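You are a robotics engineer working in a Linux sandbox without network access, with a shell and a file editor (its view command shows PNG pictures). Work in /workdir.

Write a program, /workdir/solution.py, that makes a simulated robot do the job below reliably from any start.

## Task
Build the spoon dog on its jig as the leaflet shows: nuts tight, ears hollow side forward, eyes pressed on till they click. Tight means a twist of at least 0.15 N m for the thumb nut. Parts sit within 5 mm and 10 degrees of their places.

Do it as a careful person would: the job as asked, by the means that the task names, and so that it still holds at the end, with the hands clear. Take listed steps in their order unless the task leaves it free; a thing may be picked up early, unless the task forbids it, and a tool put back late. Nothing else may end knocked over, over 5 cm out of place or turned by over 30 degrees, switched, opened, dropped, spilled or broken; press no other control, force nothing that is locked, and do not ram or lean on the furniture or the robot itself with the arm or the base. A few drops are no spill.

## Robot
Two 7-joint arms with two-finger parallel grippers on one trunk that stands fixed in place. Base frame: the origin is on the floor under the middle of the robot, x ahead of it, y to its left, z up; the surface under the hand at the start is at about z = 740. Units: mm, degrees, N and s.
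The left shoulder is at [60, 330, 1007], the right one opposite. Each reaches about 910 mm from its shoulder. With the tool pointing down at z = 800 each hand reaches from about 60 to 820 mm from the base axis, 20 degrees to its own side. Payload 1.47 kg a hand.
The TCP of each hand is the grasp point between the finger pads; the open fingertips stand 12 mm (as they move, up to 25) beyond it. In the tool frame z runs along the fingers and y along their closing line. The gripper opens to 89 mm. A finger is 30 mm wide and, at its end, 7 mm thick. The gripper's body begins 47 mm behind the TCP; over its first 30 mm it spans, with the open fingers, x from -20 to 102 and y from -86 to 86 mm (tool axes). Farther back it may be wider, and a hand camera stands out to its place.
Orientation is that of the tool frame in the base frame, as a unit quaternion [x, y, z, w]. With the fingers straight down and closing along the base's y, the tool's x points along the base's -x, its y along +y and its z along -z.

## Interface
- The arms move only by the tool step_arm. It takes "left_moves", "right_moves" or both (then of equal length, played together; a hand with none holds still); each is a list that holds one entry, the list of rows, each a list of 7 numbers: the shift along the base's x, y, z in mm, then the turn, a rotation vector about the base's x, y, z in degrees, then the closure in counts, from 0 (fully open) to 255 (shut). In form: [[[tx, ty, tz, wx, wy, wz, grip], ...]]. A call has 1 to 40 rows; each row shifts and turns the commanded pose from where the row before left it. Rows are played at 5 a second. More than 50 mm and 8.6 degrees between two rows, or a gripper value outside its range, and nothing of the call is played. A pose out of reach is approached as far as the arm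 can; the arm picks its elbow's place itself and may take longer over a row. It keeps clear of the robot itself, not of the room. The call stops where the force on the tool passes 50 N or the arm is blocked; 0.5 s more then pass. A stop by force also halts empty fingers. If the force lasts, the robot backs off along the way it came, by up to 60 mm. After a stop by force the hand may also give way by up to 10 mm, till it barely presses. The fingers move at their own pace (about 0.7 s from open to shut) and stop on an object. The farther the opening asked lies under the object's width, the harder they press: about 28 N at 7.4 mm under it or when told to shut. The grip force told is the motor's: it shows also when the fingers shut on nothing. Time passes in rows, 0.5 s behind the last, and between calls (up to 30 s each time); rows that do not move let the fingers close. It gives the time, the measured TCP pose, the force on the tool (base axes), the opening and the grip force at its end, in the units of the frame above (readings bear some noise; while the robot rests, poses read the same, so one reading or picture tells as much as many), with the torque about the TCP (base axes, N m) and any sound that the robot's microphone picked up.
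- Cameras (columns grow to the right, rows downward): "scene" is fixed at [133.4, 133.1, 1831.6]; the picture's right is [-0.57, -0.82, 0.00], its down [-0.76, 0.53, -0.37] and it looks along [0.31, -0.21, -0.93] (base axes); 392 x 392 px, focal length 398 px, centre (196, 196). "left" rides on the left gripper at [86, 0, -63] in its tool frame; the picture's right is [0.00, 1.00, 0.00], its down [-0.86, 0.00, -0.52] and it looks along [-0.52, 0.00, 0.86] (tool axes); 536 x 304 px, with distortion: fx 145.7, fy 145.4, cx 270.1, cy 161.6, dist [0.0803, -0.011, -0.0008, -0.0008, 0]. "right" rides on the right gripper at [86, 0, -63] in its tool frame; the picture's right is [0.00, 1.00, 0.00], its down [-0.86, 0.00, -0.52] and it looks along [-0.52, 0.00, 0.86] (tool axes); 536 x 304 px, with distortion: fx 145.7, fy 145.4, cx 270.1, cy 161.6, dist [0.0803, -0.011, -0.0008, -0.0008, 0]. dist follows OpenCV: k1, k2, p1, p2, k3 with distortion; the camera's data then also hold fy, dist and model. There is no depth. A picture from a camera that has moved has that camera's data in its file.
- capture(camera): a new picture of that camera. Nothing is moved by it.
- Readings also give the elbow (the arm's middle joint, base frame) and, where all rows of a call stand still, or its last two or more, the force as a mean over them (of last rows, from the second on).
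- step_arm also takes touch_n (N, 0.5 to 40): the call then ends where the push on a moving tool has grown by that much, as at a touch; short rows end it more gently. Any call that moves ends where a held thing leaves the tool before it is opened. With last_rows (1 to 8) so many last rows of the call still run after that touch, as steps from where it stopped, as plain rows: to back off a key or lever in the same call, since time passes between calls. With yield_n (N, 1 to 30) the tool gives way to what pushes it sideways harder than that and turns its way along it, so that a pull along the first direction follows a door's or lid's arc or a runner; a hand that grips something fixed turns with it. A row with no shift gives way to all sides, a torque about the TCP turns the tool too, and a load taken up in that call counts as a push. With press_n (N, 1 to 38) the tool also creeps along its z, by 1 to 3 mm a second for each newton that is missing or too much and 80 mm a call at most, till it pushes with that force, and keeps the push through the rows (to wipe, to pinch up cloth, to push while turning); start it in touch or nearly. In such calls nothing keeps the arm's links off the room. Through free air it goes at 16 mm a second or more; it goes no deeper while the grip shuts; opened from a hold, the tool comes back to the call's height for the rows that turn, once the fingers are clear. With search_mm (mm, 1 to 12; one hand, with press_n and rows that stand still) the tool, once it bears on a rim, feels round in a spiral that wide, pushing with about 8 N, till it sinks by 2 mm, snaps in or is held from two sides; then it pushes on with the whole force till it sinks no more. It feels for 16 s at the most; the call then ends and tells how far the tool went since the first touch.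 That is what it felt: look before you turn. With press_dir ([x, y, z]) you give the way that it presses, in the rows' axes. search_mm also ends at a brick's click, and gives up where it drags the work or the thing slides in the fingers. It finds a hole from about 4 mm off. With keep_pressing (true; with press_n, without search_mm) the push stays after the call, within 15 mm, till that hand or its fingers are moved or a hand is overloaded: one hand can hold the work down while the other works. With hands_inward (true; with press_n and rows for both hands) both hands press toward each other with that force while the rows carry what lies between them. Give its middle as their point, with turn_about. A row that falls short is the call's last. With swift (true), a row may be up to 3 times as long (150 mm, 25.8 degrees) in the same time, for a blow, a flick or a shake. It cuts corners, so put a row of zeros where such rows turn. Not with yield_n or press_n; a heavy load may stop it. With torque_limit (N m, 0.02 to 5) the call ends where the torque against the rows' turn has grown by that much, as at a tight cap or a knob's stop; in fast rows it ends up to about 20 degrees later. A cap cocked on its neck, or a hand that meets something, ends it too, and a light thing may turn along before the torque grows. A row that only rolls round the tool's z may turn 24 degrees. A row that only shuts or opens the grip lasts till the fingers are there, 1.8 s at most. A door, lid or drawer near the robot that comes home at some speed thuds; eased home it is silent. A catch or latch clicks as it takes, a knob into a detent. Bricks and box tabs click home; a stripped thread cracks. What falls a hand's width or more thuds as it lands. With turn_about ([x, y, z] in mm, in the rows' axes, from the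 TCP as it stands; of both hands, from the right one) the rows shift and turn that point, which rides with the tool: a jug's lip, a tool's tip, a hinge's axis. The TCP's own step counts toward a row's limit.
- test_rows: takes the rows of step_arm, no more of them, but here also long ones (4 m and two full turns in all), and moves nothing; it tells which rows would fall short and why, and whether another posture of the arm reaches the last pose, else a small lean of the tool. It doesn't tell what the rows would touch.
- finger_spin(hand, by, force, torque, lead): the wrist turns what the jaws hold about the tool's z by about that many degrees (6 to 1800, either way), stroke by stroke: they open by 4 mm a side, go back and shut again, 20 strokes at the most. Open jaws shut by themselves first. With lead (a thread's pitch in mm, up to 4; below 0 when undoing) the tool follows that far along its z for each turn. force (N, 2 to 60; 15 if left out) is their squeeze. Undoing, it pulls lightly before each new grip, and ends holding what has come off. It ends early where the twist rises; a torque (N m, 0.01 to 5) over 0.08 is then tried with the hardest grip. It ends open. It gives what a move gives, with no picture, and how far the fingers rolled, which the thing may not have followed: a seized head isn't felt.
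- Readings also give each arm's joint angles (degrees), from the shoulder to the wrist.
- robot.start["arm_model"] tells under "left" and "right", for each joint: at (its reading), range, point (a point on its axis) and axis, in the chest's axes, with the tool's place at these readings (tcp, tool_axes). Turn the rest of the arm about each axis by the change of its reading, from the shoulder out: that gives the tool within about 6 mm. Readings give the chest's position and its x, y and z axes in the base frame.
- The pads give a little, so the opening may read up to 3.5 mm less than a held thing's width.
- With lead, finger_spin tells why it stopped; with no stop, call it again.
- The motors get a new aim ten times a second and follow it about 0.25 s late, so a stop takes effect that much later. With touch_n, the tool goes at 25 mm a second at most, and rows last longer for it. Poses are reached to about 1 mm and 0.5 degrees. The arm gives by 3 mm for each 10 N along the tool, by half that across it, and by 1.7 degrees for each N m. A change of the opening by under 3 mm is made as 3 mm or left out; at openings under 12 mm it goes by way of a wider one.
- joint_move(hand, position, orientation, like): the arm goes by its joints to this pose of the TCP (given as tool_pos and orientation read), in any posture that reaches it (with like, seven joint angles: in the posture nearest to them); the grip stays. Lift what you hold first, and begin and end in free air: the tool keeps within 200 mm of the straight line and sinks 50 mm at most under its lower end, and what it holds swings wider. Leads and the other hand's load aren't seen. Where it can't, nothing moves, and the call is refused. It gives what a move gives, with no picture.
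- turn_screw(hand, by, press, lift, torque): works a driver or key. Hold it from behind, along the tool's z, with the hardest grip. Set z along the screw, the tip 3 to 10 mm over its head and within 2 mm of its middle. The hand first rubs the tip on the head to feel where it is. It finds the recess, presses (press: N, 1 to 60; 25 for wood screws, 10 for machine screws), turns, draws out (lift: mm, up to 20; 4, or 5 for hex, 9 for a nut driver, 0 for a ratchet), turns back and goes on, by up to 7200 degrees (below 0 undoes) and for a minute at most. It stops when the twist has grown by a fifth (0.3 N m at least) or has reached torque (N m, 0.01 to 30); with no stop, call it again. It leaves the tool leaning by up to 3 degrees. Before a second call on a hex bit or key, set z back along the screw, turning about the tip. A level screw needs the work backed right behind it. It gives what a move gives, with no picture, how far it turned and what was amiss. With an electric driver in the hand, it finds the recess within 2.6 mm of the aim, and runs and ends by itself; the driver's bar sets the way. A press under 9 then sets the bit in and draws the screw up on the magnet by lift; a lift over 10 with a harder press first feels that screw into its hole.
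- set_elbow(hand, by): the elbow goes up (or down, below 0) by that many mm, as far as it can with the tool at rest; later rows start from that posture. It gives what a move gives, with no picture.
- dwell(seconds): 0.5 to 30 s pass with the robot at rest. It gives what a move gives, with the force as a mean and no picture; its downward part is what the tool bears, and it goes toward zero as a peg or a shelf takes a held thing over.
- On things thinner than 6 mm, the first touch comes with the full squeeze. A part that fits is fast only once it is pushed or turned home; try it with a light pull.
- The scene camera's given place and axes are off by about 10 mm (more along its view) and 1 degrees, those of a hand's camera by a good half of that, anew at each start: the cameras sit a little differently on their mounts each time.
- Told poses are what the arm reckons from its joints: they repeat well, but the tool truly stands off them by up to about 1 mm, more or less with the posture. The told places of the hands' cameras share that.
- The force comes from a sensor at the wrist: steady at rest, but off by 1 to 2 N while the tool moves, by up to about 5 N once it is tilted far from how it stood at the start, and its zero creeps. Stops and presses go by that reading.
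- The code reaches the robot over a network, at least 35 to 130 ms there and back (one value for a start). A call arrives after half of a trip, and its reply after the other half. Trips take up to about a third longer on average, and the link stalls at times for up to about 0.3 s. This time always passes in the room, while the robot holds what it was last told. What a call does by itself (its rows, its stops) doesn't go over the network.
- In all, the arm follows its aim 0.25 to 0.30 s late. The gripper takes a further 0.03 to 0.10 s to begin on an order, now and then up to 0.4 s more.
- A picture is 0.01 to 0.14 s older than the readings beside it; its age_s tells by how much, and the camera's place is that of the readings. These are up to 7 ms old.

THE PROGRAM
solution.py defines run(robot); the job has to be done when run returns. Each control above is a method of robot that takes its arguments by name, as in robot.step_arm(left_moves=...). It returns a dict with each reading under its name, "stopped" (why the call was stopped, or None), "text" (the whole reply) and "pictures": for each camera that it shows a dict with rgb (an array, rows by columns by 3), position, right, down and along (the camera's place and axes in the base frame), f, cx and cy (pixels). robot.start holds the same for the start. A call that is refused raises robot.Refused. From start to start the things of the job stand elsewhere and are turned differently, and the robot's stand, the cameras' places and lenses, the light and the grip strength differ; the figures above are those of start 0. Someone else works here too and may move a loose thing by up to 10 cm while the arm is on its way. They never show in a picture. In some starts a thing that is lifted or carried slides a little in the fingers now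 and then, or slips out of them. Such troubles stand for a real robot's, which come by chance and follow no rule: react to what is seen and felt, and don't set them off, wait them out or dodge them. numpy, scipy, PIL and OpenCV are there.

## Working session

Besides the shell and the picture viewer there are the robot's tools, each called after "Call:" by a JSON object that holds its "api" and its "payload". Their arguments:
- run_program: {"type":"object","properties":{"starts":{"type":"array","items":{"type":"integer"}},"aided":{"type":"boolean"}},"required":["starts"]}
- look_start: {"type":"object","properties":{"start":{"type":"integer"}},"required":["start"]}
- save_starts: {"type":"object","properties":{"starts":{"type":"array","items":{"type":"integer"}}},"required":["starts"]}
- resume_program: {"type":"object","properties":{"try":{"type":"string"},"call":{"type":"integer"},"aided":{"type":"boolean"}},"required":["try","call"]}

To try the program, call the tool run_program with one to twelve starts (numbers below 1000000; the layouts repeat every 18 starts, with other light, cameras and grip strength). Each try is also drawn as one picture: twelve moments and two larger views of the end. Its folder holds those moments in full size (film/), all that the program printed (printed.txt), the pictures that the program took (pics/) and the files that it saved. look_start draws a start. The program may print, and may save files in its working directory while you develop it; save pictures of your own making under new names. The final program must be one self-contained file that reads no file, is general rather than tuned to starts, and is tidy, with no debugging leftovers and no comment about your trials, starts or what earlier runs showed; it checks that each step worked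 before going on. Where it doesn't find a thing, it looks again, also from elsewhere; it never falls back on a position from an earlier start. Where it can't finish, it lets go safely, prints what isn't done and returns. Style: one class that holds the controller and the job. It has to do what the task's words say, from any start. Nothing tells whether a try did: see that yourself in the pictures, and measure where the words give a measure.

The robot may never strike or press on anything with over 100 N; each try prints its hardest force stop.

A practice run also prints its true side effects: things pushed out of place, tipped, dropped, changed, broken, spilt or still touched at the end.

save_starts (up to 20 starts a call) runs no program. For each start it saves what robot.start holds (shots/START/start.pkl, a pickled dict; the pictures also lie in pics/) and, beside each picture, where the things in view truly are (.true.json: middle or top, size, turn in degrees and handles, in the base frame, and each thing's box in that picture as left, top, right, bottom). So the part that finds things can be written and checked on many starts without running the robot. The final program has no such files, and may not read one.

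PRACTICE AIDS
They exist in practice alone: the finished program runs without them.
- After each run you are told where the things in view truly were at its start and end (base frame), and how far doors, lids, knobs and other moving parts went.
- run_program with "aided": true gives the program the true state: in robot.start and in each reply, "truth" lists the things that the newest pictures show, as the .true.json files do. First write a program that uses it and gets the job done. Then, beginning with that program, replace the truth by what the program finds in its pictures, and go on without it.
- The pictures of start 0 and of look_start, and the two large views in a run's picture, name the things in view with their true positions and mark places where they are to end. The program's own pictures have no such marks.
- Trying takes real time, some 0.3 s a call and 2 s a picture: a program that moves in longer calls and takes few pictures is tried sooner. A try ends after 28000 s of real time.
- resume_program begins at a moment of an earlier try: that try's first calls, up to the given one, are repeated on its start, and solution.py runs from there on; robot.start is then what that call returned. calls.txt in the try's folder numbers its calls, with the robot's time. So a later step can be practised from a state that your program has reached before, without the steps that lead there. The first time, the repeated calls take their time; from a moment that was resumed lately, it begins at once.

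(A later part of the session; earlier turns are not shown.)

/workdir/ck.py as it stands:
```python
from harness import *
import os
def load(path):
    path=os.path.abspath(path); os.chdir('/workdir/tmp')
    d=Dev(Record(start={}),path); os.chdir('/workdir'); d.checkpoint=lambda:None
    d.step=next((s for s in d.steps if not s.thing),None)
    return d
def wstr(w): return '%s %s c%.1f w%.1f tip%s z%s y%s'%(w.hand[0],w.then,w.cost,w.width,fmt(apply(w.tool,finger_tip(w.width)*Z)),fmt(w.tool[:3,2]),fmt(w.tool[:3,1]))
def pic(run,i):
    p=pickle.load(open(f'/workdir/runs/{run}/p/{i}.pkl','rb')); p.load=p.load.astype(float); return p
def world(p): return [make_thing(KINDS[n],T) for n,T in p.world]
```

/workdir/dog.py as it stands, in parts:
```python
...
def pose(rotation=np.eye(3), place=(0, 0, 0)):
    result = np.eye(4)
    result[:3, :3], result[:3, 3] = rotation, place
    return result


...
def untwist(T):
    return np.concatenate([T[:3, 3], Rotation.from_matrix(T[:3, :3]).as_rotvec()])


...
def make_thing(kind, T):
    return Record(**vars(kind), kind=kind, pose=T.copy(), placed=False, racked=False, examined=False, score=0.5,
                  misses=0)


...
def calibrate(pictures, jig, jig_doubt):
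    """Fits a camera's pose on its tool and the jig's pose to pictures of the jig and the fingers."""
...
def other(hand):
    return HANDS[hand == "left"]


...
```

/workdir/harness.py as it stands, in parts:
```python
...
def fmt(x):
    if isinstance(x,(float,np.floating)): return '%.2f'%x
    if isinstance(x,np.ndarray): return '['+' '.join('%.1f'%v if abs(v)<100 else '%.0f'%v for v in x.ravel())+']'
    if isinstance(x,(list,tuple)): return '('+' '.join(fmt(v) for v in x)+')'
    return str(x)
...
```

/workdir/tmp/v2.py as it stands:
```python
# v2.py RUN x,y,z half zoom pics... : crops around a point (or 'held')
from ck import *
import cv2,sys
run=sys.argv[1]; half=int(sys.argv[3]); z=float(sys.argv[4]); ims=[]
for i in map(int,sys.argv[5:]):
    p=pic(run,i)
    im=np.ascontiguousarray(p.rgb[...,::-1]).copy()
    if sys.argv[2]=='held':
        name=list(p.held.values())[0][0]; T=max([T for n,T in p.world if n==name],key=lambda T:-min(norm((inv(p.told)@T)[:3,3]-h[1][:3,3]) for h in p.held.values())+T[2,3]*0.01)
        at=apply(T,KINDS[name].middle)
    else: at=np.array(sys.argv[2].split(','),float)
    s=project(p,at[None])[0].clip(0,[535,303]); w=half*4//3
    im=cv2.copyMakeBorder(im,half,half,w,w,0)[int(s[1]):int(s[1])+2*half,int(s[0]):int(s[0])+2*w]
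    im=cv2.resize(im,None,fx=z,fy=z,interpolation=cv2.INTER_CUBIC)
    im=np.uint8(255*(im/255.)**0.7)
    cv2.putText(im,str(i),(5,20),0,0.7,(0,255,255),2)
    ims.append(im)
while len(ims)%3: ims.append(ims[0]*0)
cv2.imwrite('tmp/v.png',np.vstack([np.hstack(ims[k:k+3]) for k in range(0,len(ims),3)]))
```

```bash
cd /workdir && cat mock.py; cat harness.py; tail -n 14 runs/053_start141/log.txt | head -0; W=170 X="agree\|board\|peck\|first fit\|at grasp\|absent\|truth" ./lg 053_start141 1290 22 | cut -c1-170; grep -n "suppress\|except " src/*.py
```

```text
"""Kinematic stand-in for the robot, to catch program errors offline."""
import sys,pickle,json
sys.path.insert(0,'/workdir')
from dog import *
import dog
def truth(s):
    things={}
    for c in ('scene','left','right'):
        for t in json.load(open(f'/workdir/shots/{s}/pics/000_{c}.true.json'))['things']: things[(t['name'],tuple(t['centre']))]=t
    return list(things.values())
class Mock:
    class Refused(Exception): pass
    def __init__(s,n,world=None):
        s.start=pickle.load(open(f'/workdir/shots/{n}/start.pkl','rb')); s.start['truth']=truth(n); s.st=dict(s.start)
        s.arm={h:make_arm(s.start['arm_model'][h],s.start['chest position']) for h in HANDS}
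        s.q={h:np.array(s.start[h+'_joint angles']) for h in HANDS}; s.T={h:forward(s.arm[h],s.q[h][None])[0][0] for h in HANDS}
        s.gap={h:OPEN for h in HANDS}; s.clock=0; rng=np.random.default_rng(n)
        s.mounts={h:MOUNT@twist(rng.normal(size=6)*[4,4,6,.008,.008,.008]) for h in HANDS}
        tg=[t for t in s.start['truth'] if t['name']=='spoon tongue'][0]['centre']
        J=shift(tg[0]+72,tg[1]-292,752)@turn(Z,-90)
        s.world=[make_thing(JIG,J),make_thing(LEAFLET,shift(J[0,3]+120,J[1,3]-13,740))]
        from harness import KINDS
        s.world=[make_thing(KINDS[k],T) for k,T in pickle.load(open(f'/workdir/tmp/w_{n}.pkl','rb'))]
        s.world[0].pose=shift(*s.world[0].pose[:2,3],752)@turn(Z,-90)
        for t in s.world:
            t.by={}
            if t.kind in (NUT,EYE,*LEGS.values()): set_down(t,s.world)
        s.steps=leaflet_steps(); s.rng=rng; s.said=set(); s.force={h:[0,0,0] for h in HANDS}
        s.cache={}; s.start.update(s.read())
    def read(s,stopped=None):
        r=dict(clock=s.clock,stopped=stopped,text='')
        for h in HANDS:
            r.update({h+'_tool_pos':s.T[h][:3,3].tolist(),h+'_orientation':Rotation.from_matrix(s.T[h][:3,:3]).as_quat().tolist(),h+'_joint angles':s.q[h].tolist(),h+'_finger_gap':s.gap[h],h+'_ft_force':[0,0,0],h+'_ft_torque':[0,0,0],h+'_gripper_force':0})
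        return r
    def test_rows(s,**k): return {"text":""}
    def say(s,*w):
        if w[:3] not in s.said: s.said.add(w[:3]); print('MOCK t%.0f'%s.clock,*w,file=open('log.txt','a') if 0 else sys.stdout)
    def seat(s,t):
        best=None
        for st in s.steps:
            sup=[x for x in s.world if x.kind is st.support][0]
            if st.kind is t.kind and (st.support is JIG or sup.placed):
                G=sup.pose@st.seat; ref=np.array([[0,0,0.],[100,0,0]]) if t.kind is SPINE else np.array([[0,0,100.]]) if 'leg' in t.name else np.zeros((1,3))
                P=min((apply(t.pose@L,ref)-apply(G,ref) for L in t.likes[::24]),key=lambda d:abs(d[0,2])); e=norm(P[:,:2]).max()
                if e<6 and P[0,2]<st.entry+1 and P[0,2]>-8: best=(st,G,e,P[0,2])
        return best
    def row(s,h,r,k):
        for t in s.world:
            if h in t.by and len(t.by)==1:
                t.pose=s.T[h]@t.by[h]; z=s.seat(t); deep=0
                if z: deep=(z[0].entry if z[2]>1.3 else z[0].entry-3 if z[0].finish!='rest' and not k.get('press_n') else 0)-z[3]
                elif 'touch_n' in k: P=apply(t.pose,t.points); deep=(floor_under(P,s.world)-P[:,2]).max()
                if deep>0:
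                    s.T[h][2,3]+=deep; t.pose=s.T[h]@t.by[h]
                    if z: s.say('contact',z[0].name,round(z[2],1))
                    if 'touch_n' in k: return 'touch'
        for t in s.world:
            if h not in t.by and norm(middle_of(t)-s.T[h][:3,3])<400:
                d=hand_clearance(s.T[h][None],s.gap[h],apply(t.pose,t.points),2.)[0]
                if d<-1.2: s.say('COLLISION',h,t.name,round(d,1))
    def fingers(s,h,gap):
        held=[t for t in s.world if h in t.by]
        if held and gap<s.gap[h]+.5: return
        if held:
            t=held[0]; del t.by[h]; z=s.seat(t)
            if not t.by:
                if z and z[3]<z[0].entry-1: t.pose=z[1].copy(); t.placed=True; s.say('placed',z[0].name)
                else: p=t.pose[2,3]; set_down(t,s.world); s.say('released',t.name,round(p-t.pose[2,3],1))
        elif gap<s.gap[h]-.5:
            tip=finger_tip(20)
            for t in [t for t in s.world if not t.slab]:
                P=apply(inv(s.T[h])@t.pose,t.points); P=P[(abs(P[:,0])<15)&(P[:,2]<tip)&(P[:,2]>tip-42)&(abs(P[:,1])<s.gap[h]/2)]
                if len(P) and np.ptp(P[:,1])>gap:
                    if not t.placed and not t.by: t.pose=s.T[h]@shift(0,-(P[:,1].max()+P[:,1].min())/2,0)@inv(s.T[h])@t.pose
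                    t.by[h]=inv(s.T[h])@t.pose; s.gap[h]=max(np.ptp(P[:,1])-.5,.5); return
        s.gap[h]=gap
    def dwell(s,seconds): s.clock+=seconds; return s.read()
    def finger_spin(s,hand,**k):
        t=[t for t in s.world if hand in t.by][0]; z=s.seat(t); s.T[hand][2,3]-=z[3]; t.pose=s.T[hand]@t.by[hand]; s.fingers(hand,s.gap[hand]+8); return {**s.read('torque asked for'),'fingers rolled':2000}
    def step_arm(s,**k):
        stop=None
        for h in HANDS:
            if h+'_moves' not in k: continue
            rows=k[h+'_moves'][0]; assert 1<=len(rows)<=40; json.dumps(k)
            for r in rows:
                assert norm(r[:3])<=50 and norm(r[3:6])<=8.6 and 0<=r[6]<=255,r
            if k.get('touch_n') and rows[0][2]>0.5 and any(h in t.by and t.kind is NUT for t in s.world): stop='touch'; continue
            for r in rows:
                T=s.T[h].copy(); T[:3,3]+=r[:3]; T[2,3]-=bool(k.get('press_n')); T[:3,:3]=Rotation.from_rotvec(r[3:6],degrees=True).as_matrix()@T[:3,:3]
                s.clock+=.2; s.T[h]=T; s.fingers(h,OPEN*(1-r[6]/255)); stop=s.row(h,r,k)
                if stop: break
            q,c=inverse(s.arm[h],s.T[h][None]); s.q[h]=q[0]
            if norm(forward(s.arm[h],q)[0][0,:3,3]-s.T[h][:3,3])>5: print('MOCK: unreachable',h,s.T[h][:3,3])
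        s.clock+=1; return {**s.read(stop),'heard':'snap' if k.get('press_n',0)>24 else None}
    def capture(s,camera):
        h=camera; C=s.T[h]@MOUNT
        shot=dict(position=C[:3,3],right=C[:3,0],down=C[:3,1],along=C[:3,2],f=145.7,fy=145.4,cx=270.1,cy=161.6,dist=[.0803,-.011,-.0008,-.0008,0],rgb=np.zeros((304,536,3),np.uint8))
        p=make_picture([shot],h,s.gap[h],s.mounts); C=dog.camera(p); K=2
        if 'rays' not in s.cache:
            g=np.stack(np.meshgrid(np.arange(536*K),np.arange(304*K)),-1).reshape(-1,2); s.cache['rays']=np.float32(rays(p,(g+.5)/K-.5)@C[:3,:3])
        d=s.cache['rays']@np.float32(C[:3,:3].T); o=np.float32(C[:3,3]); im=np.tile(np.uint8([120,118,112]),(len(d),1))
        def hit(z):
            t=(z-o[2])/np.minimum(d[:,2],-1e-6); return o[:2]+d[:,:2]*t[:,None]
        P=hit(740); J=s.world[0].pose[:3,3]; im[(P[:,0]>J[0]-245)&(P[:,0]<J[0]+310)&(abs(P[:,1]-J[1]+13)<462)]=(40,68,100)
        for t in s.world:
            if t.slab:
                for z,k in ((743,.6),(747,.6),(t.pose[2,3],1)):
                    L=(hit(np.float32(z))-np.float32(t.pose[:2,3]))@np.float32(t.pose[:2,:2]); (x0,x1),(y0,y1)=t.slab
                    im[(L[:,0]>x0)&(L[:,0]<x1)&(L[:,1]>y0)&(L[:,1]<y1)]=np.array((48,48,50) if t.name=='jig' else (170,130,75))*k
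        im=np.ascontiguousarray(im.reshape(304*K,536*K,3)); V=inv(C); px=lambda P:np.int32(((pixels(p,P)+.5)*K-.5)*8)
        for x,y in FOOT_MARKS:
            e=px(apply(V@s.world[0].pose,circle(48)*[35,19.55,0]+[x,y,0]))
            if e.min()>-7000: cv2.polylines(im,[e],True,(170,170,160),2,cv2.LINE_8,3)
        F=[];col=[]
        COL={'leaflet':(200,200,195),'nut':(190,150,40),'eye':(15,15,15),'tongue':(190,110,70),'jig':(90,95,105),'finger':(25,25,25),'spoon board':(170,130,75),'fittings board':(170,130,75),'spacer':(90,90,95)}
        for t in s.world+[Record(name='finger',mesh=finger_mesh(s.gap[x]),pose=s.T[x],slab=None) for x in HANDS]:
            key=(t.name,s.gap[h] if t.name=='finger' else 0)
            if key not in s.cache or t.name=='finger':
                f=t.mesh.faces
                if t.slab: f=f[f[...,2].max(1)>1]
                for _ in range(12):
                    l=norm(f-np.roll(f,-1,1)); big=l.max(1)>(40 if t.name=='leaflet' else 14)
                    if not big.any(): break
                    b=f[big]; k=l[big].argmax(1); i=np.arange(len(b)); a,bb,c=b[i,k],b[i,(k+1)%3],b[i,(k+2)%3]; m=(a+bb)/2
                    f=np.concatenate([f[~big],np.stack([a,m,c],1),np.stack([m,bb,c],1)])
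                s.cache[key]=f
            f=apply(V@t.pose,s.cache[key]); n=unit(np.cross(f[:,1]-f[:,0],f[:,2]-f[:,0])); keep=(n*f[:,0]).sum(1)<0
            F.append(f[keep]); col.append(np.array(COL.get(t.name,(170,172,178)))*(.72+.28*n[keep]@(V[:3,:3]@unit([-.3,.2,1])))[:,None])
        F=np.concatenate(F); col=np.concatenate(col); U=px(F); ok=(U>-7000).all((1,2))
        for i in np.argsort(-norm(F.mean(1))):
            if ok[i]: cv2.fillConvexPoly(im,U[i],col[i].tolist(),cv2.LINE_8,3)
        im=cv2.GaussianBlur(cv2.resize(im,(536,304),interpolation=cv2.INTER_AREA).astype(np.float32),(0,0),.6)+np.random.normal(size=(304,536,3))*1.5
        shot['rgb']=im.clip(0,255).astype(np.uint8); return dict(pictures={h:shot},stopped=None,text='')
if __name__=='__main__':
    import os,solution
    os.makedirs('/workdir/tmp/mock',exist_ok=True); os.chdir('/workdir/tmp/mock')
    for n in sys.argv[1:]:
        os.makedirs(f'/workdir/tmp/mock/{n}',exist_ok=True); os.chdir(f'/workdir/tmp/mock/{n}'); os.system('rm -rf *'); solution.run(Mock(int(n)))
import sys,pickle,time,traceback,os
sys.path.insert(0,'/workdir')
from dog import *
np.set_printoptions(precision=1,suppress=True,linewidth=200)
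KINDS={k.name:k for k in (JIG,LEAFLET,SPOON_BOARD,FITTINGS_BOARD,SPINE,*LEGS.values(),NUT,EYE,SPACER,TAIL,TONGUE,SKULL,EAR)}
def fmt(x):
    if isinstance(x,(float,np.floating)): return '%.2f'%x
    if isinstance(x,np.ndarray): return '['+' '.join('%.1f'%v if abs(v)<100 else '%.0f'%v for v in x.ravel())+']'
    if isinstance(x,(list,tuple)): return '('+' '.join(fmt(v) for v in x)+')'
    return str(x)
class Dev(SpoonDog):
    def __init__(s,robot,resume=None):
        s.log=open('log.txt','w',buffering=1); s.pics=[]; s.tag=''; s.n=0; s.np=0; s.start=robot.start; s.resumed=bool(resume); s.last=False
        if resume:
            c=pickle.load(open(resume,'rb')); now=dict(robot.start); robot.start={**c['start'],**now}; s.start=robot.start
        super().__init__(robot)
        if resume:
            s.n=c['n']; s.mounts.update(c['mounts']); s.grip=c['grip']; s.unexplored=0.0; s.readings={**c['readings'],**now}
            for name,extra in c['things']:
                t=make_thing(KINDS[name],np.eye(4)); vars(t).update(extra); s.things.append(t)
            s.jig=s.things[0]
            for h,i in c['held'].items(): s.held[h]=None if i is None else s.things[i]
            for st,i in zip(s.steps,c['done']): st.thing=None if i is None else s.things[i]; st.fast=i is not None
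    def checkpoint(s):
        ix=lambda t:s.things.index(t) if t in s.things else None
        pickle.dump(dict(n=s.n,start={k:v for k,v in s.start.items() if k in('arm_model','chest position')},mounts=s.mounts,grip=s.grip,
          readings={k:v for k,v in s.readings.items() if k not in('pictures',)},
          things=[(t.name,{k:v for k,v in vars(t).items() if k not in vars(t.kind) and k!='kind'}) for t in s.things],
          held={h:ix(t) for h,t in s.held.items()},done=[ix(st.thing) for st in s.steps]),open(f'c{s.n}.pkl','wb'))
    def note(s,*w):
        if w[0]=="route" and w[2]<=24 and w[3]!="none": return
        if w[0]=="absent?" and not (w[4]>1 and w[5]>12 and w[2]<0.36) or w[0]=="  first fit" and w[1]>0.5: return
        print('[%d t%.0f c%.0f p%d]'%(s.n,s.readings['clock'],time.process_time(),s.np),*[fmt(x) for x in w],file=s.log)
    def call(s,control,**a):
        s.n+=1
        r=super().call(control,**a)
        s.truth=r.get('truth')
        if r.get('stopped') and 'touch_n' not in a: s.note('stopped',control,r['stopped'])
        if 'left_tool_pos' in r or 'right_tool_pos' in r:
            with open('calls.log','a') as f: print(s.n,control,{k:v for k,v in a.items() if not k.endswith('_moves')},repr(r.get('text'))[:1500],file=f)
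        return r
    def picture(s,hand):
        p=super().picture(hand); q=Record(**vars(p)); q.n=s.n; q.truth=s.truth; q.tag=s.tag; q.world=[(t.name,t.pose.copy()) for t in s.things]; q.load=q.load.astype(np.float16)
        q.held={h:(t.name,t.in_hand.copy()) for h,t in s.held.items() if t}
        os.makedirs('p',exist_ok=True); pickle.dump(q,open(f'p/{s.np}.pkl','wb')); s.np+=1; return p
    def do(s,step):
        if s.resumed and step.thing and step.fast and not s.last: return
        s.checkpoint(); s.note('=====',step.name); s.tag=step.name
        return super().do(step)
    def prepare(s):
        if not s.resumed: super().prepare()
    def last_look(s):
        s.last=True; s.checkpoint(); s.note('===== last look'); super().last_look()
    def measure_hold(s,hand,*a):
        r=super().measure_hold(hand,*a); s.versus(s.held[hand]); return r
    def look_closely(s,thing):
        super().look_closely(thing); s.versus(thing)
    def versus(s,t):
        tr=[x for x in (s.truth or []) if t.name.split()[-1] in x['name'] and 'board' not in x['name']] if isinstance(s.truth,list) else []
        if tr:
            x=min(tr,key=lambda x:norm(middle_of(t)-x['centre'])); s.note('   truth',middle_of(t)-x['centre'],'tilt',angle(t.pose[:3,2],Z),x.get('tilt'))
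    def plan(s,things,step):
        s.checkpoint()
        return super().plan(things,step)
    def mount(s,step,way):
        s.checkpoint(); s.note('--- mount')
        return super().mount(step,way)
def guarded(d,f):
    try: f(d)
    except Exception: print(traceback.format_exc()[-160:]); d.note(traceback.format_exc())
    import resource; d.note('END',resource.getrusage(resource.RUSAGE_SELF).ru_maxrss//1024,'MB')
def _logged(name):
    def f(s,*a,**k):
        try: return getattr(SpoonDog,name)(s,*a,**k)
        except Blocked as t: s.note('blocked',name,t); raise
    setattr(Dev,name,f)
for _n in ('look_at','travel'): _logged(_n)
[1291 p247] locate nut 0.65 was 0.67 [-0.1 -0.8 -0.6 -0.4 0.8 -1.8]
[1294 p247] closed 24.00 for 23.00 (-1.30 0.80 0.20)
[1294 p247] lift 0 7.42 7.42 12.00
[1295 p247] way nut left set down 7.54 width 23.00 tip [0.0 2.3 4.7] z [0.0 -0.5 -0.9] leans (15)
[1301 p248] route right 65 none
[1301 p248] blocked travel no clear way for the right hand
[1304 p248] elbow right [-218 154 221] [-218 154 221] [-0.2 0.2 0.5]
[1307 p249] watch [-4.0 -7.8 4.8] 156.23 own [7.6 -4.4 4.8]
[1307 p249] unwind right [295 98.4 825] [175 -87.6 -103 150 19.1 -82.3 5.2]
[1312 p249] stopped step_arm stopped in row 4 (left hand): the held thing left the tool; the commanded pose is now the measured one
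[1313 p249]   raised False [288 37.7 922] [164 -70.7 -82.5 163 42.3 -81.6 16.1]
[1315 p249]   raised True [288 -45.0 1071] [108 -54.1 -22.0 156 102 -42.6 58.1]
[1318 p249] elbow right [80.2 -38.3 21.2] [35.9 -17.9 5.4] [0.1 0.7 0.7]
[1321 p250] watch [-4.0 -7.8 4.8] 155.94 own [7.6 -4.4 4.8]
[1325 p250] elbow right [-121 220 42.4] [-113 148 2.1] [-0.0 -0.2 0.3]
[1326 p250] STOPPED Traceback (most recent call last):
[1327 p250] tight left -4.51 [0.0 44.2] 519.53
[1329 p250] END 388 MB
src/h_robot.py:94:        except self.robot.Refused as refusal:
src/h_robot.py:298:        except Trouble:
src/h_robot.py:376:                with contextlib.suppress(Trouble):
src/h_robot.py:382:                with contextlib.suppress(Trouble):
src/h_robot.py:398:        except Blocked:
src/h_robot.py:453:                except Blocked:
src/h_robot.py:503:                    with contextlib.suppress(Blocked):
src/j_job.py:129:            with contextlib.suppress(Blocked):
src/j_job.py:201:        with contextlib.suppress(Trouble):
src/j_job.py:361:        except Trouble:
src/j_job.py:513:            with contextlib.suppress(Trouble):
src/j_job.py:587:            except Trouble as trouble:
src/j_job.py:623:            except Trouble as trouble:
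src/j_job.py:632:        except Exception as trouble:
```

```bash
cd /workdir && export OPENBLAS_NUM_THREADS=1 OMP_NUM_THREADS=1; cat > tmp/c1.py <<'E'
from ck import *
import sys,time
r=sys.argv[1]
pics=[pic(r,i) for i in range(14)]; m0={h:v.copy() for h,v in pics[13].mounts.items()}; J0=world(pics[13])[0].pose
print('rough',{h:fmt(untwist(inv(MOUNT)@m0[h])[:3]) for h in m0},fmt(J0[:3,3]))
def run(hand,J,first,doubt,m=None):
    mounts={h:v.copy() for h,v in m0.items()}
    if m is not None: mounts[hand]=m.copy()
    own=[Record(**{**vars(p),'mounts':mounts,'slack':np.eye(4)}) for p in pics if p.hand==hand]
    jig=make_thing(JIG,J); t=time.time()
    if first: s0=fit(own[-4:],jig,np.array(first)); print('   fit',round(s0,2),fmt(jig.pose[:3,3]))
    s=calibrate(own,jig,np.array(doubt))
    print(hand,round(s,3),fmt(untwist(inv(MOUNT)@mounts[hand])*[1,1,1,57.3,57.3,57.3]),fmt(jig.pose[:3,3]),round(time.time()-t,1)); return jig.pose
J={h:run(h,J0,[6,6,4,.3,.3,1.5],[4,4,1.5,.1,.1,1]) for h in HANDS}
for h in HANDS:
    run(h,J0,[6,6,.3,.3,.3,1.5],[4,4,1.5,.1,.1,1])
    run(h,J[other(h)],None,[1.5,1.5,1,.1,.1,.3])
    run(h,J[other(h)],None,[1.5,1.5,1,.1,.1,.3],MOUNT)
E
./py tmp/c1.py 053_start134; ./py tmp/v2.py 053_start134 570,153,760 140 1.5 0 1 2 10 11 12
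```

```text
rough {'left': '[-3.7 -0.6 -11.5]', 'right': '[2.0 -8.0 -0.7]'} [565 152 752]
   fit 0.28 [571 151 749]
left 0.523 [-3.3 0.9 -13.3 0.5 -0.2 0.2] [572 153 743] 0.6
   fit 0.54 [570 153 751]
right 0.621 [1.6 -8.3 -2.2 -0.3 -0.0 -0.3] [569 153 752] 0.6
   fit 0.28 [571 152 750]
left 0.522 [-3.3 0.8 -13.3 0.4 -0.2 0.2] [572 153 743] 0.5
left 0.528 [-3.3 0.8 -13.4 0.4 -0.2 0.1] [572 153 744] 0.4
left 0.526 [-3.3 0.8 -13.3 0.4 -0.2 0.1] [572 153 744] 0.3
   fit 0.54 [570 153 751]
right 0.622 [1.6 -8.3 -2.2 -0.3 -0.0 -0.3] [569 153 752] 0.5
right 0.62 [1.6 -8.3 -2.1 -0.3 -0.0 -0.4] [569 153 751] 0.4
right 0.618 [1.6 -8.2 -2.1 -0.3 -0.0 -0.3] [569 153 751] 0.3
```

View /workdir/tmp/v.png

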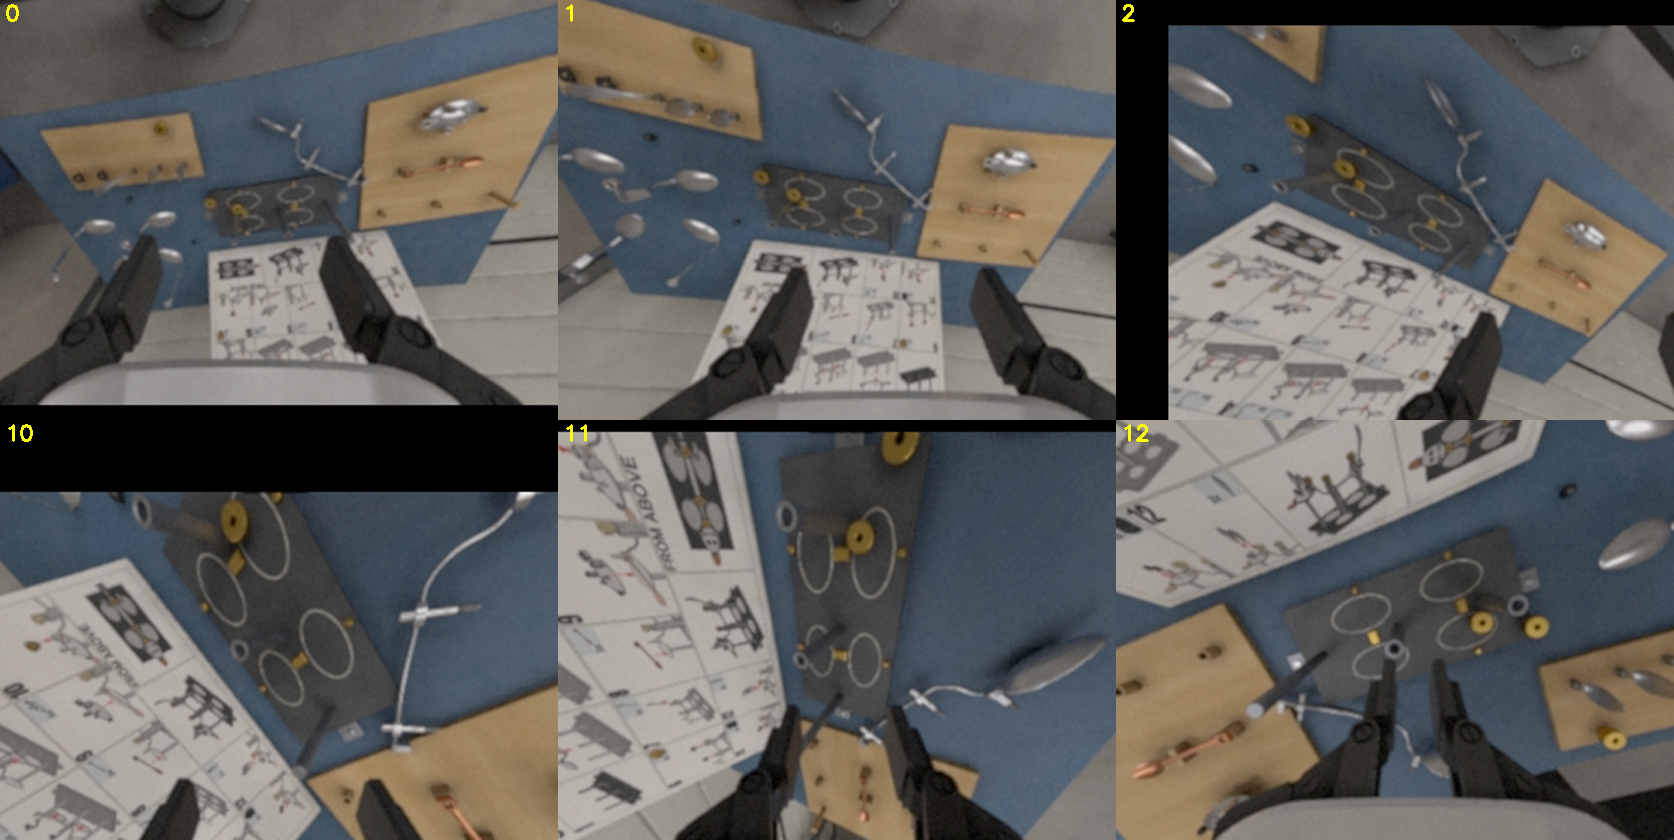

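```bash
cd /workdir; ls; wc -l src/*
```

```text
__pycache__
bak
build.py
cj
ck.py
cl
dev.py
dog.py
ed.py
final.py
harness.py
kin.py
lg
lib.py
mock.py
pics
py
rs
runs
shots
solution.py
src
start0
stat.py
tmp
    81 src/a_head.py
   103 src/b_mesh.py
   179 src/c_hand.py
   215 src/d_models.py
   301 src/e_fit.py
   454 src/f_find.py
   179 src/g_grasp.py
   620 src/h_robot.py
   304 src/i_plan.py
   637 src/j_job.py
  3073 total
```

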